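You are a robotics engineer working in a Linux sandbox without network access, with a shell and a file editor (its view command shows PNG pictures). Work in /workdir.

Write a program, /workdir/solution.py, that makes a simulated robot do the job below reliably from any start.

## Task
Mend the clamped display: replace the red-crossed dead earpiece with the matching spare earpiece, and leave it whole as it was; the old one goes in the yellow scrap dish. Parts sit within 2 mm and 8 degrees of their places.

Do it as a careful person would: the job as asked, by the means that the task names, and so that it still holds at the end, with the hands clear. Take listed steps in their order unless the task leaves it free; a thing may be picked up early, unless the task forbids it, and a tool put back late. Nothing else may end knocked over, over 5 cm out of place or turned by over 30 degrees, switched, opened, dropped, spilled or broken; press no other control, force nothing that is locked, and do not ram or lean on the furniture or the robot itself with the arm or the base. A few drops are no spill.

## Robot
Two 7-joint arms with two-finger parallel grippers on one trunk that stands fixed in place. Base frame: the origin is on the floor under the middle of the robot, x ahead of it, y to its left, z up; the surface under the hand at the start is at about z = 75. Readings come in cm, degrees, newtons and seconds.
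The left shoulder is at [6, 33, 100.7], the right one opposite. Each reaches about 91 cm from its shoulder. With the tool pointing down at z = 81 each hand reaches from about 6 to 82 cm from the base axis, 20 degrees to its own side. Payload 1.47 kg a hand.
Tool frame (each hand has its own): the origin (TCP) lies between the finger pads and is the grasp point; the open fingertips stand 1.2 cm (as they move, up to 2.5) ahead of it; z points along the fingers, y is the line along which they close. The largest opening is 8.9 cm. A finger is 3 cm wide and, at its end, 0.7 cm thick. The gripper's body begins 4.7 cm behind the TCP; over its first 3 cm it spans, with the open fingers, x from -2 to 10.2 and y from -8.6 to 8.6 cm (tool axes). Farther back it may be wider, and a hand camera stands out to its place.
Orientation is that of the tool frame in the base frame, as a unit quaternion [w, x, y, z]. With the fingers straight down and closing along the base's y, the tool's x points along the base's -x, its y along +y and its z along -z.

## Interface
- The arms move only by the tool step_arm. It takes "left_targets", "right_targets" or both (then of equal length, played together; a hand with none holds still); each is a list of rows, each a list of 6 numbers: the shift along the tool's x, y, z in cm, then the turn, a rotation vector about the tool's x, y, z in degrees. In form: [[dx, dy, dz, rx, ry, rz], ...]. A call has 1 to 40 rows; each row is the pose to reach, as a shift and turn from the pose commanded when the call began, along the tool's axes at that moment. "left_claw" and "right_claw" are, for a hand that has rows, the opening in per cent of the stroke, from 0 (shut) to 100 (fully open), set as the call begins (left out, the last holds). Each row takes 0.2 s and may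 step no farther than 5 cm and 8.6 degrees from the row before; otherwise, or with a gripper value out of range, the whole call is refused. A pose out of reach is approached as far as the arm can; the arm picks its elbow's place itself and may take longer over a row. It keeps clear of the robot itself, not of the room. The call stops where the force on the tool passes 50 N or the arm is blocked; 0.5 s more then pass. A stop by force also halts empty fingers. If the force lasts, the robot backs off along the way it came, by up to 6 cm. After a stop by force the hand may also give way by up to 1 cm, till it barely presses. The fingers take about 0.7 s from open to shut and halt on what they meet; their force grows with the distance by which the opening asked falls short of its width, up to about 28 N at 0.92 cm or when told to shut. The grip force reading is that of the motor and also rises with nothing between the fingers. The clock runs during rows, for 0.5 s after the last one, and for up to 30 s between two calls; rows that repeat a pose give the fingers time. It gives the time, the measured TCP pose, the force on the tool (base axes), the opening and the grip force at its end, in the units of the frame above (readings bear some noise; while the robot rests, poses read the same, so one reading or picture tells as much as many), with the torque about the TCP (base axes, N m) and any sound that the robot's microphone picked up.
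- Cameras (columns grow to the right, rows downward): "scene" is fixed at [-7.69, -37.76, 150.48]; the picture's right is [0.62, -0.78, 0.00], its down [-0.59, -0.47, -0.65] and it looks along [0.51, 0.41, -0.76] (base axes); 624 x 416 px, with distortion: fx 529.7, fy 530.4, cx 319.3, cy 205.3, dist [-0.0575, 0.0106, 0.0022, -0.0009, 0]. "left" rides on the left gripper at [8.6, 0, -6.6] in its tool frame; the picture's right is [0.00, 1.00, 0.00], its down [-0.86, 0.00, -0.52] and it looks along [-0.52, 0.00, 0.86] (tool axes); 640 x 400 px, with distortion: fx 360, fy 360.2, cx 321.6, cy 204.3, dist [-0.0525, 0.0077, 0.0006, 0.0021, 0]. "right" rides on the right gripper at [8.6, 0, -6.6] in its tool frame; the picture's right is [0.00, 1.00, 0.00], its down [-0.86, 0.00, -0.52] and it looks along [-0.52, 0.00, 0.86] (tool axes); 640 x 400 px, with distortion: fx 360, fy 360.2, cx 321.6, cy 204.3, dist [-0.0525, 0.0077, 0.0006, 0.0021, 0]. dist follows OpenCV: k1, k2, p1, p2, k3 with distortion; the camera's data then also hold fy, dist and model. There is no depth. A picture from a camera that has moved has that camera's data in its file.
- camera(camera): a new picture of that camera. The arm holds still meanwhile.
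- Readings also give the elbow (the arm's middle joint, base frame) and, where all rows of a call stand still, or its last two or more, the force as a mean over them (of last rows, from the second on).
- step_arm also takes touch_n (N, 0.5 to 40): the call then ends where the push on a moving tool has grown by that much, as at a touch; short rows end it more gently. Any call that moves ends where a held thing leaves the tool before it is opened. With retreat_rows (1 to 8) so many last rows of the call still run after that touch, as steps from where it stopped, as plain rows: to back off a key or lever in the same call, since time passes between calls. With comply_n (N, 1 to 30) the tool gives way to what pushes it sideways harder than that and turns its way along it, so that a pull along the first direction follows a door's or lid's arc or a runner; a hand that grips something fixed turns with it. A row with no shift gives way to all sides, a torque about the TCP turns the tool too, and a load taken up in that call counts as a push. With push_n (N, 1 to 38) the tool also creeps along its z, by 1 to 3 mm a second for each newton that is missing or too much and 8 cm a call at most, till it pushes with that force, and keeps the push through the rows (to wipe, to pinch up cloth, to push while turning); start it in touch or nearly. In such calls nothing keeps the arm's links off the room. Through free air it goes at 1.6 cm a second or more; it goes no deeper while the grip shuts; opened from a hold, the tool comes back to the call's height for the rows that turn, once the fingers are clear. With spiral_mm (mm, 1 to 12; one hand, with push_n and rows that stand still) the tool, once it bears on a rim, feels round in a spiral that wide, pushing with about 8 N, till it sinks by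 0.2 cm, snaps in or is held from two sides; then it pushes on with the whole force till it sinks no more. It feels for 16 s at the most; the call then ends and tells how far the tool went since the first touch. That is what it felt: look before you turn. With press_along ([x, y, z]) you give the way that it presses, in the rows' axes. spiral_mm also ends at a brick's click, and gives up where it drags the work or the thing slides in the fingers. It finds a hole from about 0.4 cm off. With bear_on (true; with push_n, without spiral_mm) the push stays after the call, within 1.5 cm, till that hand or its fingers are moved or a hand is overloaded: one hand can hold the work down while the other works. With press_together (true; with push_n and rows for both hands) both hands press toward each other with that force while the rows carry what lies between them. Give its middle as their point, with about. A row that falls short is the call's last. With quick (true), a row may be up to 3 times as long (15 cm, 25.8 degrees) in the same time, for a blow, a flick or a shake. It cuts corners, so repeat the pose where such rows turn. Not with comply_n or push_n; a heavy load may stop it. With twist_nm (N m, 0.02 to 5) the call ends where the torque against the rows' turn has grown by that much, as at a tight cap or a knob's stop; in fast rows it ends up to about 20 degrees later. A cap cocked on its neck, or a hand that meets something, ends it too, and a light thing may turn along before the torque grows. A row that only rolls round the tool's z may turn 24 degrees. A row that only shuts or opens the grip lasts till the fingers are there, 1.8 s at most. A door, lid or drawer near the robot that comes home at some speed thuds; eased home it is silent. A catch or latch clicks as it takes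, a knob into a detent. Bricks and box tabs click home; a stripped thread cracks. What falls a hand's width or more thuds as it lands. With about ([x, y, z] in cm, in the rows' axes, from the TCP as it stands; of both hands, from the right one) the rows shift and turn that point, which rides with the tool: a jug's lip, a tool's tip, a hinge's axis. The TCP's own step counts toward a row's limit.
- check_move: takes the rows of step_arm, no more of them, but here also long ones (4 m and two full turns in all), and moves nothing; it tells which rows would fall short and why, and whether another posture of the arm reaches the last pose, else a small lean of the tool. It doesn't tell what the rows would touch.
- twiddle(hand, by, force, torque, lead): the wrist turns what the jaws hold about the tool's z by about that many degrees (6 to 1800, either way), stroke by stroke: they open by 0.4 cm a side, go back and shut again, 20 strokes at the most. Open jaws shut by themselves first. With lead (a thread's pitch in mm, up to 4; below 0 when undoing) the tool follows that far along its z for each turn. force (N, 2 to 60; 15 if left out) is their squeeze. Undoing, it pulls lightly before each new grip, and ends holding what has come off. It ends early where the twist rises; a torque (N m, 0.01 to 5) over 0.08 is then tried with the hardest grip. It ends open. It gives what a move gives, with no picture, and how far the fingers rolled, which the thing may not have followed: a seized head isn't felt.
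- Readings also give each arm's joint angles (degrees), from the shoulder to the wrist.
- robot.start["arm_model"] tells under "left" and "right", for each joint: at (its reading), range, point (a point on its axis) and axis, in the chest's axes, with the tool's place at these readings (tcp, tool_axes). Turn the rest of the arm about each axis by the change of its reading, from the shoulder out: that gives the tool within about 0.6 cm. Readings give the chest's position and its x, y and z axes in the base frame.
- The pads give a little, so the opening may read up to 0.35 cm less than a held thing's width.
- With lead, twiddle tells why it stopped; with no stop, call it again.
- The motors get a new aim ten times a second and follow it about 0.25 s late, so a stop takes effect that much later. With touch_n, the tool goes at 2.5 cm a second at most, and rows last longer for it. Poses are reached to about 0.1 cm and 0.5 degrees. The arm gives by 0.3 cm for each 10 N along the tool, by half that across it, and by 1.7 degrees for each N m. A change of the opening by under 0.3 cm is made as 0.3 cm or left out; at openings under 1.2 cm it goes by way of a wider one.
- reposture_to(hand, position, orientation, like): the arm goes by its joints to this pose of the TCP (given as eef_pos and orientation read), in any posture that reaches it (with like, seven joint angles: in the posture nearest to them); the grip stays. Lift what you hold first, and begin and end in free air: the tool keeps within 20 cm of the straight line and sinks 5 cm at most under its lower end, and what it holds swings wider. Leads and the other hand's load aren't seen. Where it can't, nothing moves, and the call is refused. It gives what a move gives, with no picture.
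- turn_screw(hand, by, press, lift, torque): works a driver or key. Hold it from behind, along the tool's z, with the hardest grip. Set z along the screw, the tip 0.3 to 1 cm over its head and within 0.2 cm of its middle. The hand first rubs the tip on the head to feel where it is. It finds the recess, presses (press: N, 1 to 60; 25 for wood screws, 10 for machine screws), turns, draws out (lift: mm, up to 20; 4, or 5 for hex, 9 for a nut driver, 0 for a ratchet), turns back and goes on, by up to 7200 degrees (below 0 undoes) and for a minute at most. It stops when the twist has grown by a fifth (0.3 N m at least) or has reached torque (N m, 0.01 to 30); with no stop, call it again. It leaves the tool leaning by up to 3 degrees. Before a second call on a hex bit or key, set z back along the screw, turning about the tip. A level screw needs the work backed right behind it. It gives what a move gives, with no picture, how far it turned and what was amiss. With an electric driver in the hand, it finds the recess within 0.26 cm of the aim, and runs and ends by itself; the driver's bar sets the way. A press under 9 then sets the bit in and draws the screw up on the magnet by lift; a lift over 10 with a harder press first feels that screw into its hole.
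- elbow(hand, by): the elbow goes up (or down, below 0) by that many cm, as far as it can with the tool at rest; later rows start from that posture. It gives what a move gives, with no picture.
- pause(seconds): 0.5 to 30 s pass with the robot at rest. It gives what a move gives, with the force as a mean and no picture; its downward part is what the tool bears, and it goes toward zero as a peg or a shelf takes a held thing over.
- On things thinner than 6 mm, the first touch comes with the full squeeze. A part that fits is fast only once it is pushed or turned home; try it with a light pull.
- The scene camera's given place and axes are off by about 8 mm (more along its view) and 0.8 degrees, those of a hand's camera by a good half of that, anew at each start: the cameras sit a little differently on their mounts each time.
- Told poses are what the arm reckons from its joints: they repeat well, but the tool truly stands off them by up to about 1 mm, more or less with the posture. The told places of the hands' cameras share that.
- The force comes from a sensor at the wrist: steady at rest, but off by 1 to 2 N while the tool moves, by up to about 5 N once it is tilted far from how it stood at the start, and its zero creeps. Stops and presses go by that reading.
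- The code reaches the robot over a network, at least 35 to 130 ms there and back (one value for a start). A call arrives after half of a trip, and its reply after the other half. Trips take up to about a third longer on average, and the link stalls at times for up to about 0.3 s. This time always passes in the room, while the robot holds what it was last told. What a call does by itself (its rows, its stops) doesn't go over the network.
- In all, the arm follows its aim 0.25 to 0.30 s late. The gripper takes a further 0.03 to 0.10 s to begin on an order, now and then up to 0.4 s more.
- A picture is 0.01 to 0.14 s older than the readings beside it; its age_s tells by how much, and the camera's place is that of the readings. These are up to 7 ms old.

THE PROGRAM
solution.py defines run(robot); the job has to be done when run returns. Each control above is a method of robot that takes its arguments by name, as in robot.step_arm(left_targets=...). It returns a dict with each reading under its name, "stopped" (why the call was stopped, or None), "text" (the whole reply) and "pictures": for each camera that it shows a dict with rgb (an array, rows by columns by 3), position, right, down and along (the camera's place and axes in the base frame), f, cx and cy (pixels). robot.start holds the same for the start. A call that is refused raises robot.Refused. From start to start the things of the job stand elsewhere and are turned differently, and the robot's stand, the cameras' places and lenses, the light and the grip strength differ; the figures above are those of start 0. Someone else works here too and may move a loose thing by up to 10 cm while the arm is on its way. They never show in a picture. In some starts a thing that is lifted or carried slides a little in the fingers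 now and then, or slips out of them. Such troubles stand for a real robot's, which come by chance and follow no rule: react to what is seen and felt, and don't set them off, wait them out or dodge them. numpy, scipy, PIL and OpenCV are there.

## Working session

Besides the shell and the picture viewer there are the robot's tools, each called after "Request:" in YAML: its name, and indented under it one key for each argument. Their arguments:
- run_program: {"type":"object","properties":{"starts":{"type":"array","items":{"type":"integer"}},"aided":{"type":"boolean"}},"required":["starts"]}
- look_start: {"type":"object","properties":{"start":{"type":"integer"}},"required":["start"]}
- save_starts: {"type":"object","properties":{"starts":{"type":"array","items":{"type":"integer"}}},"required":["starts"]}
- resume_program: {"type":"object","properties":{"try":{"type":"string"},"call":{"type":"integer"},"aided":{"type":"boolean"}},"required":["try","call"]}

Start 0 reads:
time_s: 0.0
left_eef_pos: [45.65, 7.65, 100.07]
left_orientation: [0.0, 0.0, 1.0, 0.0]
left_force: [0.0, 0.0, 0.0]
left_ft_torque: [0.0, 0.0, 0.0]
left_grip_width: 8.89
left_grip_force: 0.0
left_joint angles: [27.3, -1.0, 5.3, 112.5, 0.1, 68.5, -147.5]
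left_elbow: [10.01, 30.4, 130.1]
right_eef_pos: [38.31, -25.9, 105.89]
right_orientation: [0.0, 0.0, 1.0, -0.002]
right_force: [0.0, 0.0, 0.0]
right_ft_torque: [0.0, 0.0, 0.0]
right_grip_width: 8.89
right_grip_force: 0.0
right_joint angles: [73.1, -43.7, -41.8, 127.1, -27.6, 88.7, -139.0]
right_elbow: [4.3, -50.72, 124.59]
chest position: [-0.01, -0.01, 100.7]
chest axes: [[1.0, -0.0002, 0.0], [0.0002, 1.0, 0.0], [0.0, 0.0, 1.0]]
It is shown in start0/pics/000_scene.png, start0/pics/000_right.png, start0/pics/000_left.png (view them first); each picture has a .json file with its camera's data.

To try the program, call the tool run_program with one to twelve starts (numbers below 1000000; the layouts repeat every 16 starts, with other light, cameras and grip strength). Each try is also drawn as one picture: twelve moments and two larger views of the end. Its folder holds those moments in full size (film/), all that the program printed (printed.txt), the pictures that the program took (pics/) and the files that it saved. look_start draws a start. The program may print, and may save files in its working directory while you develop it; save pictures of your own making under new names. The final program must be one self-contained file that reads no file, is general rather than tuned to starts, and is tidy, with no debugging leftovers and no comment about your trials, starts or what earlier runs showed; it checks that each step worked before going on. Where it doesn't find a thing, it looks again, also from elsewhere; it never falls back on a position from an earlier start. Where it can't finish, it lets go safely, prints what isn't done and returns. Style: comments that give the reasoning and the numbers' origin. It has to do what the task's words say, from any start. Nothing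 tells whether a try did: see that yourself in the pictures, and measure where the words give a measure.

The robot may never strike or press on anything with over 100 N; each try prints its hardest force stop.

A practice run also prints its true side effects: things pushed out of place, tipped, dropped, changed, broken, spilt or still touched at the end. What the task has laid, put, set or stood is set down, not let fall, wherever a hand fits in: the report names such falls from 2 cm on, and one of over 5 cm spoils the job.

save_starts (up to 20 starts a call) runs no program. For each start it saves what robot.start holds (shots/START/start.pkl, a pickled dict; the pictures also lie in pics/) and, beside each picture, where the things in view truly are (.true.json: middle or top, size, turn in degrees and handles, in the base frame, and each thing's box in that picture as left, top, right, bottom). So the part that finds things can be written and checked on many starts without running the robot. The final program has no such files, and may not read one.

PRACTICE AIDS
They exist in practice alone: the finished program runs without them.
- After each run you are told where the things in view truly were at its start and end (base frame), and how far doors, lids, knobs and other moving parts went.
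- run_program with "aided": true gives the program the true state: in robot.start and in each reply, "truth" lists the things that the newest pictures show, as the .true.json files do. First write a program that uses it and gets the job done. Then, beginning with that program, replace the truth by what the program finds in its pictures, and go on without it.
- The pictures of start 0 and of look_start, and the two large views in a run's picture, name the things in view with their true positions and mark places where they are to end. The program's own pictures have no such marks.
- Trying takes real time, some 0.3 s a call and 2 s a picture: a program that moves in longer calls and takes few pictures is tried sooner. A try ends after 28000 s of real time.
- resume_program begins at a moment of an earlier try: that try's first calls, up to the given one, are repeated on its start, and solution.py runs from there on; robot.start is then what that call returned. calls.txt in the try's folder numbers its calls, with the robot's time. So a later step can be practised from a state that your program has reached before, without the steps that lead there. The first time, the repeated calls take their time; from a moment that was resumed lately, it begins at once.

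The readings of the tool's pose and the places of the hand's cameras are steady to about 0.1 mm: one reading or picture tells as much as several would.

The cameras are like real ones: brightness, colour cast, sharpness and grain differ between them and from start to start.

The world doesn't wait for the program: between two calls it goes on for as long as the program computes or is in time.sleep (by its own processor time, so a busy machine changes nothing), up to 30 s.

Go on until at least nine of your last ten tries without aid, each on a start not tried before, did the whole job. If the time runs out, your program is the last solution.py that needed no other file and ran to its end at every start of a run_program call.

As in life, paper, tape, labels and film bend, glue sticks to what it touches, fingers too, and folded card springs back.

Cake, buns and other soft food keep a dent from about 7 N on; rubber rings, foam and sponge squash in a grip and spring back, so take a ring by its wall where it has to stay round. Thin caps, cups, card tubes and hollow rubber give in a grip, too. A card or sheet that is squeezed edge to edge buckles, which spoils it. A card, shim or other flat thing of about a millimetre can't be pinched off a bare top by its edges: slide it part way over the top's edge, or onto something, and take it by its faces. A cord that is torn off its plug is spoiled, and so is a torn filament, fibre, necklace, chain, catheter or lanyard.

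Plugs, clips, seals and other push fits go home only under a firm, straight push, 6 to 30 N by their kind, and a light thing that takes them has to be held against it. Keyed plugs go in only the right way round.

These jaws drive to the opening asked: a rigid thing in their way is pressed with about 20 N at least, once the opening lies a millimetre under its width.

```bash
cd /workdir; ls -laR . | head -50; cat start0/pics/*.json; nproc; free -g; python3 -c "import cv2, numpy, scipy; print(cv2.__version__, numpy.__version__, scipy.__version__)"
```

```text
.:
total 16
drwxr-xr-x  4 agent agent 4096 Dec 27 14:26 .
drwxr-xr-x 22 root  root  4096 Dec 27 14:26 ..
drwxr-xr-x  2 agent agent 4096 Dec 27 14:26 pics
drwxr-xr-x  3 agent agent 4096 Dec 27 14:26 start0

./pics:
total 8
drwxr-xr-x 2 agent agent 4096 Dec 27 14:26 .
drwxr-xr-x 4 agent agent 4096 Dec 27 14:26 ..

./start0:
total 12
drwxr-xr-x 3 agent agent 4096 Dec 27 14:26 .
drwxr-xr-x 4 agent agent 4096 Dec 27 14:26 ..
drwxr-xr-x 2 agent agent 4096 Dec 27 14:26 pics

./start0/pics:
total 1196
drwxr-xr-x 2 agent agent   4096 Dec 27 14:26 .
drwxr-xr-x 3 agent agent   4096 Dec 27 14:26 ..
-rw-r--r-- 1 agent agent    271 Jan  1  1970 000_left.json
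-rw-r--r-- 1 agent agent 355037 Jan  1  1970 000_left.png
-rw-r--r-- 1 agent agent    272 Jan  1  1970 000_right.json
-rw-r--r-- 1 agent agent 408074 Jan  1  1970 000_right.png
-rw-r--r-- 1 agent agent    274 Jan  1  1970 000_scene.json
-rw-r--r-- 1 agent agent 438167 Jan  1  1970 000_scene.png
{"position": [36.99, 7.65, 106.65], "right": [0.0007, 1.0, -0.0022], "down": [0.8563, 0.0005, 0.5165], "along": [0.5165, -0.0023, -0.8563], "f": 360.0, "cx": 321.6, "cy": 204.3, "fy": 360.2, "dist": [-0.0525, 0.0077, 0.0006, 0.0021, 0], "model": "radial", "age_s": 0.026}{"position": [29.6, -25.94, 112.55], "right": [0.0003, 1.0, -0.0059], "down": [0.8564, 0.0027, 0.5163], "along": [0.5163, -0.0051, -0.8564], "f": 360.0, "cx": 321.6, "cy": 204.3, "fy": 360.2, "dist": [-0.0525, 0.0077, 0.0006, 0.0021, 0], "model": "radial", "age_s": 0.028}{"position": [-7.69, -37.76, 150.48], "right": [0.6242, -0.7813, 0.0], "down": [-0.5924, -0.4733, -0.652], "along": [0.5094, 0.407, -0.7582], "f": 529.7, "cx": 319.3, "cy": 205.3, "fy": 530.4, "dist": [-0.0575, 0.0106, 0.0022, -0.0009, 0], "model": "radial", "age_s": 0.033}2
               total        used        free      shared  buff/cache   available
Mem:               3           0           3           0           0           3
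Swap:              0           0           0
4.12.0 2.3.5 1.16.1
```

View /workdir/start0/pics/000_scene.png

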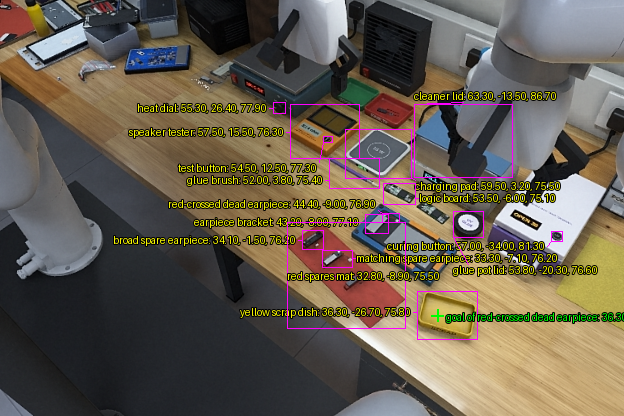

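View /workdir/start0/pics/000_right.png

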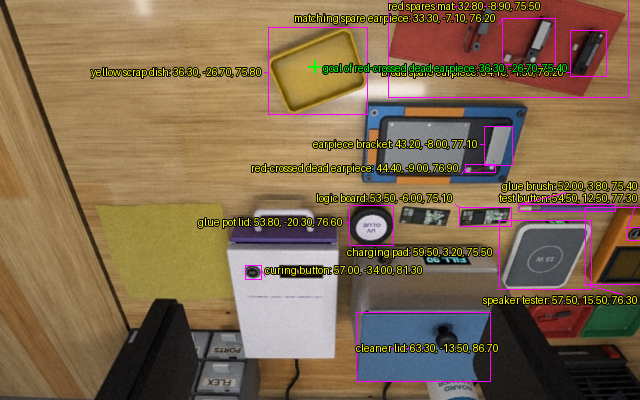

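View /workdir/start0/pics/000_left.png

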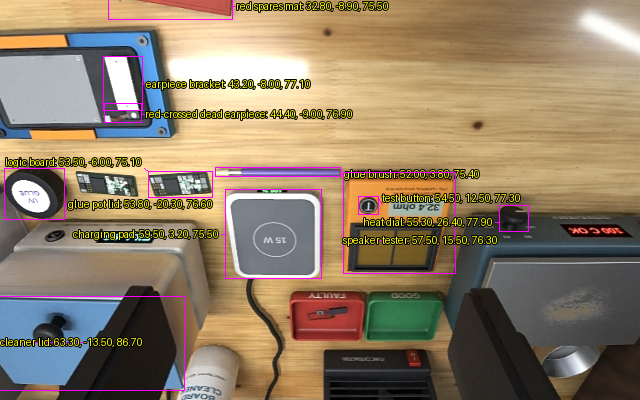

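Request:
save_starts:
  starts: [0,1,2,3,4,5,6,7,8,9,10,11,12,13,14,15]

```text
shots/0: start.pkl, pics/000_scene.true.json, pics/000_right.true.json, pics/000_left.true.json
shots/1: start.pkl, pics/000_scene.true.json, pics/000_right.true.json, pics/000_left.true.json
shots/2: start.pkl, pics/000_scene.true.json, pics/000_right.true.json, pics/000_left.true.json
shots/3: start.pkl, pics/000_scene.true.json, pics/000_right.true.json, pics/000_left.true.json
shots/4: start.pkl, pics/000_scene.true.json, pics/000_right.true.json, pics/000_left.true.json
shots/5: start.pkl, pics/000_scene.true.json, pics/000_right.true.json, pics/000_left.true.json
shots/6: start.pkl, pics/000_scene.true.json, pics/000_right.true.json, pics/000_left.true.json
shots/7: start.pkl, pics/000_scene.true.json, pics/000_right.true.json, pics/000_left.true.json
shots/8: start.pkl, pics/000_scene.true.json, pics/000_right.true.json, pics/000_left.true.json
shots/9: start.pkl, pics/000_scene.true.json, pics/000_right.true.json, pics/000_left.true.json
shots/10: start.pkl, pics/000_scene.true.json, pics/000_right.true.json, pics/000_left.true.json
shots/11: start.pkl, pics/000_scene.true.json, pics/000_right.true.json, pics/000_left.true.json
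shots/12: start.pkl, pics/000_scene.true.json, pics/000_right.true.json, pics/000_left.true.json
shots/13: start.pkl, pics/000_scene.true.json, pics/000_right.true.json, pics/000_left.true.json
shots/14: start.pkl, pics/000_scene.true.json, pics/000_right.true.json, pics/000_left.true.json
shots/15: start.pkl, pics/000_scene.true.json, pics/000_right.true.json, pics/000_left.true.json
```

```bash
cd /workdir; ls shots/0 shots/0/pics; cat shots/0/pics/000_right.true.json; echo; cat shots/0/pics/000_scene.true.json; python3 -c "
import pickle
d=pickle.load(open('shots/0/start.pkl','rb'))
for k,v in d.items():
    if k=='pictures':
        for c,p in v.items(): print(c,{a:(b if a!='rgb' else b.shape) for a,b in p.items()})
    else: print(k,':',v)
"
```

```text
shots/0:
pics
start.pkl

shots/0/pics:
000_left.json
000_left.png
000_left.true.json
000_right.json
000_right.png
000_right.true.json
000_scene.json
000_scene.png
000_scene.true.json
{"time_s": 0.0, "things": [{"name": "matching spare earpiece", "centre": [33.3, -7.1, 76.2], "size": [3.2, 4.1, 0.5], "yaw": -100.0, "tilt": 0, "foot_top_z": [76.0, 76.5], "box": [502, 18, 555, 64]}, {"name": "earpiece bracket", "centre": [43.2, -8.0, 77.1], "size": [1.8, 4.2, 0.7], "yaw": -90.0, "tilt": 0, "foot_top_z": [76.7, 77.5], "box": [484, 126, 512, 165]}, {"name": "red-crossed dead earpiece", "centre": [44.4, -9.0, 76.9], "size": [3.2, 4.1, 0.5], "yaw": -90.0, "tilt": 0, "foot_top_z": [76.7, 77.2], "box": [465, 164, 495, 172]}, {"name": "yellow scrap dish", "top": [36.3, -26.7, 75.4], "size": [7.8, 5.2], "yaw": -69.0}, {"name": "test button", "centre": [54.5, 12.5, 77.3], "handles": [[54.5, 12.5, 77.4]], "moves": "slides", "axis": [0.0, 0.0, -1.0], "now": -0.0, "shut_open": [0.0, 0.2], "box": [627, 227, 643, 240]}, {"name": "glue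 brush", "centre": [52.0, 3.8, 75.4], "size": [12.0, 0.8, 0.8], "yaw": -90.0, "tilt": 0, "foot_top_z": [75.0, 75.8], "box": [518, 204, 615, 211]}, {"name": "speaker tester", "centre": [57.5, 15.5, 76.3], "size": [10.0, 11.2, 2.7], "yaw": -90.0, "tilt": 0, "foot_top_z": [75.0, 77.7], "box": [585, 207, 659, 284]}, {"name": "broad spare earpiece", "centre": [34.1, -1.5, 76.2], "size": [2.4, 3.9, 0.4], "yaw": -100.0, "tilt": 0, "foot_top_z": [76.0, 76.4], "box": [570, 30, 606, 76]}, {"name": "charging pad", "centre": [59.5, 3.2, 75.5], "size": [9.6, 11.0, 1.1], "yaw": -90.0, "tilt": 0, "foot_top_z": [75.0, 76.1], "box": [499, 220, 591, 289]}, {"name": "logic board", "centre": [53.5, -6.0, 75.1], "size": [6.0, 2.4, 0.3], "yaw": -86.0, "tilt": 0, "foot_top_z": [75.0, 75.3], "box": [459, 207, 511, 226]}, {"name": "yellow scrap dish", "centre": [36.3, -26.7, 75.8], "size": [8.4, 5.8, 1.6], "yaw": -69.0, "tilt": 0, "foot_top_z": [75.0, 76.6], "box": [268, 27, 367, 114]}, {"name": "heat dial", "centre": [55.3, 26.4, 77.9], "handles": [[55.0, 26.4, 77.9]], "moves": "turns", "axis": [1.0, 0.0, 0.0], "pivot": [56.5, 26.4, 77.9], "now": 0.0, "shut_open": [0.0, 180.0]}, {"name": "cleaner lid", "centre": [63.3, -13.5, 86.7], "handles": [[59.9, -13.5, 88.5]], "moves": "turns", "axis": [0.0, 1.0, 0.0], "pivot": [69.5, -13.5, 86.6], "now": -0.0, "shut_open": [0.0, 105.0], "box": [356, 312, 490, 381]}, {"name": "curing button", "centre": [57.0, -34.0, 81.3], "handles": [[57.0, -34.0, 81.4]], "moves": "slides", "axis": [0.0, 0.0, -1.0], "now": -0.0, "shut_open": [0.0, 0.2], "box": [245, 265, 261, 279]}, {"name": "red spares mat", "centre": [32.8, -8.9, 75.5], "size": [21.0, 8.0, 1.0], "yaw": -100.0, "tilt": 0, "foot_top_z": [75.0, 76.0], "box": [388, -9, 628, 97]}, {"name": "glue pot lid", "centre":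 [53.8, -20.3, 76.6], "size": [5.3, 5.2, 0.9], "yaw": -90.0, "tilt": 0, "foot_top_z": [76.2, 77.1], "box": [349, 205, 393, 245]}]}
{"time_s": 0.0, "things": [{"name": "matching spare earpiece", "centre": [33.3, -7.1, 76.2], "size": [3.2, 4.1, 0.5], "yaw": -100.0, "tilt": 0, "foot_top_z": [76.0, 76.5], "box": [322, 250, 352, 267]}, {"name": "earpiece bracket", "centre": [43.2, -8.0, 77.1], "size": [1.8, 4.2, 0.7], "yaw": -90.0, "tilt": 0, "foot_top_z": [76.7, 77.5], "box": [365, 214, 388, 233]}, {"name": "red-crossed dead earpiece", "centre": [44.4, -9.0, 76.9], "size": [3.2, 4.1, 0.5], "yaw": -90.0, "tilt": 0, "foot_top_z": [76.7, 77.2], "box": [382, 213, 399, 222]}, {"name": "yellow scrap dish", "top": [36.3, -26.7, 75.4], "size": [7.8, 5.2], "yaw": -69.0}, {"name": "test button", "centre": [54.5, 12.5, 77.3], "handles": [[54.5, 12.5, 77.4]], "moves": "slides", "axis": [0.0, 0.0, -1.0], "now": -0.0, "shut_open": [0.0, 0.2], "box": [323, 136, 332, 142]}, {"name": "glue brush", "centre": [52.0, 3.8, 75.4], "size": [12.0, 0.8, 0.8], "yaw": -90.0, "tilt": 0, "foot_top_z": [75.0, 75.8], "box": [329, 158, 379, 188]}, {"name": "speaker tester", "centre": [57.5, 15.5, 76.3], "size": [10.0, 11.2, 2.7], "yaw": -90.0, "tilt": 0, "foot_top_z": [75.0, 77.7], "box": [290, 104, 359, 158]}, {"name": "broad spare earpiece", "centre": [34.1, -1.5, 76.2], "size": [2.4, 3.9, 0.4], "yaw": -100.0, "tilt": 0, "foot_top_z": [76.0, 76.4], "box": [302, 230, 323, 249]}, {"name": "charging pad", "centre": [59.5, 3.2, 75.5], "size": [9.6, 11.0, 1.1], "yaw": -90.0, "tilt": 0, "foot_top_z": [75.0, 76.1], "box": [345, 129, 411, 178]}, {"name": "logic board", "centre": [53.5, -6.0, 75.1], "size": [6.0, 2.4, 0.3], "yaw": -86.0, "tilt": 0, "foot_top_z": [75.0, 75.3], "box": [383, 183, 415, 204]}, {"name":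 "yellow scrap dish", "centre": [36.3, -26.7, 75.8], "size": [8.4, 5.8, 1.6], "yaw": -69.0, "tilt": 0, "foot_top_z": [75.0, 76.6], "box": [417, 291, 477, 339]}, {"name": "heat dial", "centre": [55.3, 26.4, 77.9], "handles": [[55.0, 26.4, 77.9]], "moves": "turns", "axis": [1.0, 0.0, 0.0], "pivot": [56.5, 26.4, 77.9], "now": 0.0, "shut_open": [0.0, 180.0], "box": [273, 102, 285, 113]}, {"name": "cleaner lid", "centre": [63.3, -13.5, 86.7], "handles": [[59.9, -13.5, 88.5]], "moves": "turns", "axis": [0.0, 1.0, 0.0], "pivot": [69.5, -13.5, 86.6], "now": -0.0, "shut_open": [0.0, 105.0], "box": [414, 104, 512, 177]}, {"name": "curing button", "centre": [57.0, -34.0, 81.3], "handles": [[57.0, -34.0, 81.4]], "moves": "slides", "axis": [0.0, 0.0, -1.0], "now": -0.0, "shut_open": [0.0, 0.2], "box": [551, 231, 562, 241]}, {"name": "red spares mat", "centre": [32.8, -8.9, 75.5], "size": [21.0, 8.0, 1.0], "yaw": -100.0, "tilt": 0, "foot_top_z": [75.0, 76.0], "box": [287, 222, 405, 328]}, {"name": "glue pot lid", "centre": [53.8, -20.3, 76.6], "size": [5.3, 5.2, 0.9], "yaw": -90.0, "tilt": 0, "foot_top_z": [76.2, 77.1], "box": [453, 211, 483, 237]}]}stopped : None
text : time_s: 0.0
left_eef_pos: [45.65, 7.65, 100.07]
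left_orientation: [0.0, 0.0, 1.0, 0.0]
left_force: [0.0, 0.0, 0.0]
left_ft_torque: [0.0, 0.0, 0.0]
left_grip_width: 8.89
left_grip_force: 0.0
left_joint angles: [27.3, -1.0, 5.3, 112.5, 0.1, 68.5, -147.5]
left_elbow: [10.01, 30.4, 130.1]
right_eef_pos: [38.31, -25.9, 105.89]
right_orientation: [0.0, 0.0, 1.0, -0.002]
right_force: [0.0, 0.0, 0.0]
right_ft_torque: [0.0, 0.0, 0.0]
right_grip_width: 8.89
right_grip_force: 0.0
right_joint angles: [73.1, -43.7, -41.8, 127.1, -27.6, 88.7, -139.0]
right_elbow: [4.3, -50.72, 124.59]
chest position: [-0.01, -0.01, 100.7]
chest axes: [[1.0, -0.0002, 0.0], [0.0002, 1.0, 0.0], [0.0, 0.0, 1.0]]
time_s : 0.0
left_eef_pos : [45.65, 7.65, 100.07]
left_orientation : [0.0, 0.0, 1.0, 0.0]
left_force : [0.0, 0.0, 0.0]
left_ft_torque : [0.0, 0.0, 0.0]
left_grip_width : 8.89
left_grip_force : 0.0
left_joint angles : [27.3, -1.0, 5.3, 112.5, 0.1, 68.5, -147.5]
left_elbow : [10.01, 30.4, 130.1]
right_eef_pos : [38.31, -25.9, 105.89]
right_orientation : [0.0, 0.0, 1.0, -0.002]
right_force : [0.0, 0.0, 0.0]
right_ft_torque : [0.0, 0.0, 0.0]
right_grip_width : 8.89
right_grip_force : 0.0
right_joint angles : [73.1, -43.7, -41.8, 127.1, -27.6, 88.7, -139.0]
right_elbow : [4.3, -50.72, 124.59]
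chest position : [-0.01, -0.01, 100.7]
chest axes : [[1.0, -0.0002, 0.0], [0.0002, 1.0, 0.0], [0.0, 0.0, 1.0]]
scene {'position': array([ -7.69, -37.76, 150.48]), 'right': array([ 0.6242, -0.7813,  0.    ]), 'down': array([-0.5924, -0.4733, -0.652 ]), 'along': array([ 0.5094,  0.407 , -0.7582]), 'f': 529.7, 'cx': 319.3, 'cy': 205.3, 'fy': 530.4, 'dist': array([-0.0575,  0.0106,  0.0022, -0.0009,  0.    ]), 'model': 'radial', 'age_s': 0.033, 'rgb': (416, 624, 3)}
right {'position': array([ 29.6 , -25.94, 112.55]), 'right': array([ 3.0e-04,  1.0e+00, -5.9e-03]), 'down': array([0.8564, 0.0027, 0.5163]), 'along': array([ 0.5163, -0.0051, -0.8564]), 'f': 360.0, 'cx': 321.6, 'cy': 204.3, 'fy': 360.2, 'dist': array([-0.0525,  0.0077,  0.0006,  0.0021,  0.    ]), 'model': 'radial', 'age_s': 0.028, 'rgb': (400, 640, 3)}
left {'position': array([ 36.99,   7.65, 106.65]), 'right': array([ 7.0e-04,  1.0e+00, -2.2e-03]), 'down': array([8.563e-01, 5.000e-04, 5.165e-01]), 'along': array([ 0.5165, -0.0023, -0.8563]), 'f': 360.0, 'cx': 321.6, 'cy': 204.3, 'fy': 360.2, 'dist': array([-0.0525,  0.0077,  0.0006,  0.0021,  0.    ]), 'model': 'radial', 'age_s': 0.026, 'rgb': (400, 640, 3)}
arm_model : {'left': {'at': [27.31, -1.03, 5.26, 112.52, 0.09, 68.47, -147.5], 'range': [[-175.0, 175.0], [-116.0, 118.0], [-175.0, 175.0], [-3.0, 181.0], [-175.0, 175.0], [-95.0, 178.0], [-175.0, 175.0]], 'point': [[6.0, 33.0, 0.0], [6.0, 33.0, 0.0], [5.53, 33.24, 29.3], [9.96, 30.42, 29.39], [39.21, 11.74, 24.05], [39.21, 11.74, 24.05], [45.62, 7.65, 14.35]], 'axis': [[0.0, 0.0, -1.0], [0.4588, 0.8885, 0.0], [0.0159, -0.0082, -0.9998], [0.5383, 0.8428, 0.0016], [-0.7844, 0.5003, 0.3665], [0.5378, 0.8431, 0.0002], [-0.0006, 0.0001, 1.0]], 'slides': [False, False, False, False, False, False, False], 'tcp':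 [45.63, 7.65, -0.63], 'tool_axes': [[-1.0, 0.0005, -0.0006], [0.0005, 1.0, -0.0001], [0.0006, -0.0001, -1.0]]}, 'right': {'at': [73.08, -43.72, -41.76, 127.12, -27.57, 88.7, -138.99], 'range': [[-175.0, 175.0], [-116.0, 118.0], [-175.0, 175.0], [-3.0, 181.0], [-175.0, 175.0], [-95.0, 178.0], [-175.0, 175.0]], 'point': [[6.0, -33.0, 0.0], [6.0, -33.0, 0.0], [0.1, -52.37, 21.18], [4.27, -50.68, 23.88], [32.59, -30.8, 29.9], [32.59, -30.8, 29.9], [38.33, -25.85, 20.18]], 'axis': [[0.0, 0.0, 1.0], [-0.9567, 0.2911, 0.0], [-0.2012, -0.6612, 0.7227], [-0.5736, 0.6776, 0.4603], [0.7546, 0.6557, -0.0251], [-0.656, 0.7548, -0.0028], [0.0, -0.0036, -1.0]], 'slides': [False, False, False, False, False, False, False], 'tcp': [38.33, -25.91, 5.2], 'tool_axes': [[-1.0, 0.0002, 0.0], [0.0002, 1.0, -0.0036], [0.0, -0.0036, -1.0]]}}
```

```bash
cd /workdir; mkdir -p tmp; cat > tmp/sum.py <<'E'
import json,pickle,numpy as np,cv2
ims=[];ims2=[];ims3=[]
for s in range(16):
    d=pickle.load(open(f'shots/{s}/start.pkl','rb'))
    T={}
    for c in ['scene','left','right']:
        for t in json.load(open(f'shots/{s}/pics/000_{c}.true.json'))['things']:
            if 'centre' in t: T[t['name']]=t
    print(s,d['left_eef_pos'],d['right_eef_pos'],d['chest position'],np.round(d['pictures']['scene']['position']), d['pictures']['right']['f'], d['pictures']['right']['rgb'].shape)
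    for n,t in T.items():
        if any(k in n for k in ['earp','dish','mat','clamp','display']): print('    ',n,t['centre'],t.get('size'),t.get('yaw'),t.get('foot_top_z'))
    ims.append(d['pictures']['scene']['rgb']);ims2.append(d['pictures']['right']['rgb']);ims3.append(d['pictures']['left']['rgb'])
for nm,I in [('sc',ims),('ri',ims2),('le',ims3)]:
  for k in range(2):
    J=[cv2.resize(i,(624,400)) for i in I[8*k:8*k+8]]
    cv2.imwrite(f'tmp/{nm}{k}.png',np.vstack([np.hstack(J[2*r:2*r+2]) for r in range(4)])[:,:,::-1])
E
python3 tmp/sum.py
```

```text
0 [45.65, 7.65, 100.07] [38.31, -25.9, 105.89] [-0.01, -0.01, 100.7] [ -8. -38. 150.] 360.0 (400, 640, 3)
     matching spare earpiece [33.3, -7.1, 76.2] [3.2, 4.1, 0.5] -100.0 [76.0, 76.5]
     earpiece bracket [43.2, -8.0, 77.1] [1.8, 4.2, 0.7] -90.0 [76.7, 77.5]
     red-crossed dead earpiece [44.4, -9.0, 76.9] [3.2, 4.1, 0.5] -90.0 [76.7, 77.2]
     broad spare earpiece [34.1, -1.5, 76.2] [2.4, 3.9, 0.4] -100.0 [76.0, 76.4]
     yellow scrap dish [36.3, -26.7, 75.8] [8.4, 5.8, 1.6] -69.0 [75.0, 76.6]
     red spares mat [32.8, -8.9, 75.5] [21.0, 8.0, 1.0] -100.0 [75.0, 76.0]
1 [45.45, 8.63, 101.62] [40.61, -22.2, 104.66] [-0.0, -0.0, 100.7] [ 86. -31. 134.] 360.0 (400, 640, 3)
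     matching spare earpiece [31.9, -1.2, 76.2] [3.2, 4.1, 0.5] -85.0 [76.0, 76.5]
     earpiece bracket [43.2, -3.0, 77.1] [1.8, 4.2, 0.7] -90.0 [76.7, 77.5]
     red-crossed dead earpiece [44.4, -4.0, 76.9] [3.2, 4.1, 0.5] -90.0 [76.7, 77.2]
     broad spare earpiece [31.2, 4.4, 76.2] [2.4, 3.9, 0.4] -85.0 [76.0, 76.4]
     yellow scrap dish [34.1, -29.4, 75.8] [8.4, 5.8, 1.6] -79.0 [75.0, 76.6]
     red spares mat [31.9, -3.1, 75.5] [21.0, 8.0, 1.0] -85.0 [75.0, 76.0]
     narrow spare earpiece [32.4, -6.3, 76.2] [1.8, 4.0, 0.4] -85.0 [76.0, 76.4]
2 [38.93, 4.52, 109.9] [43.55, -34.35, 101.94] [-0.01, -0.01, 100.68] [ 85. -52. 148.] 360.0 (400, 640, 3)
     matching spare earpiece [43.3, -15.5, 76.2] [3.2, 4.1, 0.5] -86.0 [76.0, 76.5]
     earpiece bracket [53.2, -13.0, 77.1] [1.8, 4.2, 0.7] -90.0 [76.7, 77.5]
     red-crossed dead earpiece [54.4, -14.0, 76.9] [3.2, 4.1, 0.5] -90.0 [76.7, 77.2]
     yellow scrap dish [49.2, -41.2, 75.8] [8.4, 5.8, 1.6] -112.0 [75.0, 76.6]
     narrow spare earpiece [43.7, -20.6, 76.2] [1.8, 4.0, 0.4] -86.0 [76.0, 76.4]
     red spares mat [43.3, -17.3, 75.5] [21.0, 8.0, 1.0] -86.0 [75.0, 76.0]
     broad spare earpiece [42.7, -9.9, 76.2] [2.4, 3.9, 0.4] -86.0 [76.0, 76.4]
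3 [49.41, 8.53, 102.93] [38.21, -26.11, 106.67] [-0.0, 0.02, 100.72] [ 72. -49. 142.] 360.0 (400, 640, 3)
     matching spare earpiece [32.8, -0.3, 76.2] [3.2, 4.1, 0.5] -92.0 [76.0, 76.5]
     earpiece bracket [43.2, -3.0, 77.1] [1.8, 4.2, 0.7] -90.0 [76.7, 77.5]
     red-crossed dead earpiece [44.4, -4.0, 76.9] [3.2, 4.1, 0.5] -90.0 [76.7, 77.2]
     broad spare earpiece [32.9, 5.4, 76.2] [2.4, 3.9, 0.4] -92.0 [76.0, 76.4]
     yellow scrap dish [44.3, -25.4, 75.8] [8.4, 5.8, 1.6] -81.0 [75.0, 76.6]
     red spares mat [32.6, -2.1, 75.5] [21.0, 8.0, 1.0] -92.0 [75.0, 76.0]
4 [44.29, 13.33, 102.28] [40.45, -22.46, 105.65] [-0.01, 0.0, 100.7] [ 79. -28. 143.] 360.0 (400, 640, 3)
     matching spare earpiece [32.7, -1.1, 76.2] [3.2, 4.1, 0.5] -86.0 [76.0, 76.5]
     earpiece bracket [43.2, -3.0, 77.1] [1.8, 4.2, 0.7] -90.0 [76.7, 77.5]
     red-crossed dead earpiece [44.4, -4.0, 76.9] [3.2, 4.1, 0.5] -90.0 [76.7, 77.2]
     broad spare earpiece [32.2, 4.5, 76.2] [2.4, 3.9, 0.4] -86.0 [76.0, 76.4]
     yellow scrap dish [33.3, -26.5, 75.8] [8.4, 5.8, 1.6] -111.0 [75.0, 76.6]
5 [39.07, 2.76, 104.6] [40.52, -51.82, 109.94] [0.01, 0.01, 100.71] [ 82.  17. 133.] 360.0 (400, 640, 3)
     matching spare earpiece [32.8, -13.6, 76.2] [3.2, 4.1, 0.5] -96.0 [76.0, 76.5]
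     earpiece bracket [43.2, -13.0, 77.1] [1.8, 4.2, 0.7] -90.0 [76.7, 77.5]
     red-crossed dead earpiece [44.4, -14.0, 76.9] [3.2, 4.1, 0.5] -90.0 [76.7, 77.2]
     broad spare earpiece [33.2, -7.9, 76.2] [2.4, 3.9, 0.4] -96.0 [76.0, 76.4]
     red spares mat [32.4, -15.4, 75.5] [21.0, 8.0, 1.0] -96.0 [75.0, 76.0]
     yellow scrap dish [42.1, -42.3, 75.8] [8.4, 5.8, 1.6] -68.0 [75.0, 76.6]
     narrow spare earpiece [32.3, -18.7, 76.2] [1.8, 4.0, 0.4] -96.0 [76.0, 76.4]
6 [44.72, 11.81, 102.54] [39.17, -24.62, 108.93] [-0.0, -0.01, 100.7] [ 83. -29. 155.] 360.0 (400, 640, 3)
     matching spare earpiece [42.3, 0.4, 76.2] [3.2, 4.1, 0.5] -85.0 [76.0, 76.5]
     earpiece bracket [53.2, -3.0, 77.1] [1.8, 4.2, 0.7] -90.0 [76.7, 77.5]
     red-crossed dead earpiece [54.4, -4.0, 76.9] [3.2, 4.1, 0.5] -90.0 [76.7, 77.2]
     broad spare earpiece [41.7, 6.0, 76.2] [2.4, 3.9, 0.4] -85.0 [76.0, 76.4]
     red spares mat [42.3, -1.4, 75.5] [21.0, 8.0, 1.0] -85.0 [75.0, 76.0]
     narrow spare earpiece [42.8, -4.7, 76.2] [1.8, 4.0, 0.4] -85.0 [76.0, 76.4]
     yellow scrap dish [53.6, -27.6, 75.8] [8.4, 5.8, 1.6] -124.0 [75.0, 76.6]
7 [48.36, 8.31, 106.14] [35.18, -17.21, 109.52] [0.0, 0.0, 100.7] [ 79. -63. 130.] 360.0 (400, 640, 3)
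     matching spare earpiece [44.0, -0.3, 76.2] [3.2, 4.1, 0.5] -92.0 [76.0, 76.5]
     earpiece bracket [53.2, -3.0, 77.1] [1.8, 4.2, 0.7] -90.0 [76.7, 77.5]
     red-crossed dead earpiece [54.4, -4.0, 76.9] [3.2, 4.1, 0.5] -90.0 [76.7, 77.2]
     broad spare earpiece [44.1, 5.4, 76.2] [2.4, 3.9, 0.4] -92.0 [76.0, 76.4]
     red spares mat [43.8, -2.1, 75.5] [21.0, 8.0, 1.0] -92.0 [75.0, 76.0]
     narrow spare earpiece [43.9, -5.4, 76.2] [1.8, 4.0, 0.4] -92.0 [76.0, 76.4]
     yellow scrap dish [53.8, -24.0, 75.8] [8.4, 5.8, 1.6] -58.0 [75.0, 76.6]
8 [36.91, 12.89, 108.78] [41.8, -19.83, 106.61] [0.01, 0.0, 100.69] [ 84.  10. 153.] 360.0 (400, 640, 3)
     matching spare earpiece [42.2, -5.1, 76.2] [3.2, 4.1, 0.5] -91.0 [76.0, 76.5]
     earpiece bracket [53.2, -3.0, 77.1] [1.8, 4.2, 0.7] -90.0 [76.7, 77.5]
     red-crossed dead earpiece [54.4, -4.0, 76.9] [3.2, 4.1, 0.5] -90.0 [76.7, 77.2]
     narrow spare earpiece [42.2, -10.2, 76.2] [1.8, 4.0, 0.4] -91.0 [76.0, 76.4]
     yellow scrap dish [55.0, -22.8, 75.8] [8.4, 5.8, 1.6] -90.0 [75.0, 76.6]
     red spares mat [42.1, -7.0, 75.5] [21.0, 8.0, 1.0] -91.0 [75.0, 76.0]
     broad spare earpiece [42.2, 0.5, 76.2] [2.4, 3.9, 0.4] -91.0 [76.0, 76.4]
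9 [38.58, 6.53, 105.2] [41.23, -21.21, 103.51] [0.01, -0.01, 100.7] [ 69. -50. 150.] 360.0 (400, 640, 3)
     matching spare earpiece [37.2, 1.6, 76.2] [3.2, 4.1, 0.5] -93.0 [76.0, 76.5]
     earpiece bracket [48.2, -3.0, 77.1] [1.8, 4.2, 0.7] -90.0 [76.7, 77.5]
     red-crossed dead earpiece [49.4, -4.0, 76.9] [3.2, 4.1, 0.5] -90.0 [76.7, 77.2]
     broad spare earpiece [37.4, 7.2, 76.2] [2.4, 3.9, 0.4] -93.0 [76.0, 76.4]
     yellow scrap dish [50.1, -25.6, 75.8] [8.4, 5.8, 1.6] -65.0 [75.0, 76.6]
     narrow spare earpiece [37.0, -3.5, 76.2] [1.8, 4.0, 0.4] -93.0 [76.0, 76.4]
     red spares mat [37.0, -0.3, 75.5] [21.0, 8.0, 1.0] -93.0 [75.0, 76.0]
10 [39.04, 3.29, 107.56] [47.2, -34.47, 103.71] [-0.02, -0.0, 100.72] [ 81. -49. 131.] 360.0 (400, 640, 3)
     matching spare earpiece [32.9, -9.3, 76.2] [3.2, 4.1, 0.5] -91.0 [76.0, 76.5]
     earpiece bracket [43.2, -8.0, 77.1] [1.8, 4.2, 0.7] -90.0 [76.7, 77.5]
     red-crossed dead earpiece [44.4, -9.0, 76.9] [3.2, 4.1, 0.5] -90.0 [76.7, 77.2]
     yellow scrap dish [38.6, -29.1, 75.8] [8.4, 5.8, 1.6] -65.0 [75.0, 76.6]
     broad spare earpiece [32.8, -3.6, 76.2] [2.4, 3.9, 0.4] -91.0 [76.0, 76.4]
11 [37.75, 10.35, 109.17] [53.31, -36.53, 100.74] [0.02, -0.02, 100.7] [ 83. -40. 152.] 360.0 (400, 640, 3)
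     matching spare earpiece [52.2, -2.9, 76.2] [3.2, 4.1, 0.5] -92.0 [76.0, 76.5]
     earpiece bracket [63.2, -3.0, 77.1] [1.8, 4.2, 0.7] -90.0 [76.7, 77.5]
     red-crossed dead earpiece [64.4, -4.0, 76.9] [3.2, 4.1, 0.5] -90.0 [76.7, 77.2]
     yellow scrap dish [54.2, -21.6, 75.8] [8.4, 5.8, 1.6] -76.0 [75.0, 76.6]
     broad spare earpiece [52.3, 2.8, 76.2] [2.4, 3.9, 0.4] -92.0 [76.0, 76.4]
     narrow spare earpiece [52.1, -8.0, 76.2] [1.8, 4.0, 0.4] -92.0 [76.0, 76.4]
     red spares mat [52.0, -4.7, 75.5] [21.0, 8.0, 1.0] -92.0 [75.0, 76.0]
12 [51.8, 9.34, 101.23] [44.46, -23.7, 100.53] [0.01, 0.01, 100.7] [ 78. -46. 137.] 360.0 (400, 640, 3)
     matching spare earpiece [38.5, -5.0, 76.2] [3.2, 4.1, 0.5] -95.0 [76.0, 76.5]
     earpiece bracket [48.2, -3.0, 77.1] [1.8, 4.2, 0.7] -90.0 [76.7, 77.5]
     red-crossed dead earpiece [49.4, -4.0, 76.9] [3.2, 4.1, 0.5] -90.0 [76.7, 77.2]
     yellow scrap dish [36.3, -25.5, 75.8] [8.4, 5.8, 1.6] -92.0 [75.0, 76.6]
     narrow spare earpiece [38.2, -10.1, 76.2] [1.8, 4.0, 0.4] -95.0 [76.0, 76.4]
     broad spare earpiece [38.8, 0.7, 76.2] [2.4, 3.9, 0.4] -95.0 [76.0, 76.4]
13 [45.45, 8.74, 99.45] [42.55, -39.04, 104.18] [0.0, 0.01, 100.72] [ 67. -47. 148.] 360.0 (400, 640, 3)
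     matching spare earpiece [33.2, -6.9, 76.2] [3.2, 4.1, 0.5] -91.0 [76.0, 76.5]
     earpiece bracket [43.2, -8.0, 77.1] [1.8, 4.2, 0.7] -90.0 [76.7, 77.5]
     red-crossed dead earpiece [44.4, -9.0, 76.9] [3.2, 4.1, 0.5] -90.0 [76.7, 77.2]
     broad spare earpiece [33.1, -1.2, 76.2] [2.4, 3.9, 0.4] -91.0 [76.0, 76.4]
     yellow scrap dish [36.8, -32.2, 75.8] [8.4, 5.8, 1.6] -76.0 [75.0, 76.6]
     red spares mat [33.0, -8.7, 75.5] [21.0, 8.0, 1.0] -91.0 [75.0, 76.0]
     narrow spare earpiece [33.2, -11.9, 76.2] [1.8, 4.0, 0.4] -91.0 [76.0, 76.4]
14 [38.71, 5.89, 108.45] [38.01, -26.35, 109.94] [-0.01, -0.0, 100.71] [ 28. -74. 136.] 360.0 (400, 640, 3)
     matching spare earpiece [37.2, -2.0, 76.2] [3.2, 4.1, 0.5] -93.0 [76.0, 76.5]
     earpiece bracket [48.2, -3.0, 77.1] [1.8, 4.2, 0.7] -90.0 [76.7, 77.5]
     red-crossed dead earpiece [49.4, -4.0, 76.9] [3.2, 4.1, 0.5] -90.0 [76.7, 77.2]
     broad spare earpiece [37.4, 3.7, 76.2] [2.4, 3.9, 0.4] -93.0 [76.0, 76.4]
     red spares mat [37.0, -3.8, 75.5] [21.0, 8.0, 1.0] -93.0 [75.0, 76.0]
     narrow spare earpiece [37.0, -7.1, 76.2] [1.8, 4.0, 0.4] -93.0 [76.0, 76.4]
     yellow scrap dish [41.1, -31.0, 75.8] [8.4, 5.8, 1.6] -97.0 [75.0, 76.6]
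15 [38.81, 5.2, 106.89] [38.63, -25.38, 107.9] [0.0, -0.0, 100.7] [ 90.  -2. 134.] 360.0 (400, 640, 3)
     matching spare earpiece [37.0, -4.9, 76.2] [3.2, 4.1, 0.5] -88.0 [76.0, 76.5]
     earpiece bracket [48.2, -3.0, 77.1] [1.8, 4.2, 0.7] -90.0 [76.7, 77.5]
     red-crossed dead earpiece [49.4, -4.0, 76.9] [3.2, 4.1, 0.5] -90.0 [76.7, 77.2]
     broad spare earpiece [36.6, 0.8, 76.2] [2.4, 3.9, 0.4] -88.0 [76.0, 76.4]
     yellow scrap dish [39.1, -28.8, 75.8] [8.4, 5.8, 1.6] -97.0 [75.0, 76.6]
     red spares mat [36.9, -6.7, 75.5] [21.0, 8.0, 1.0] -88.0 [75.0, 76.0]
     narrow spare earpiece [37.2, -10.0, 76.2] [1.8, 4.0, 0.4] -88.0 [76.0, 76.4]
```

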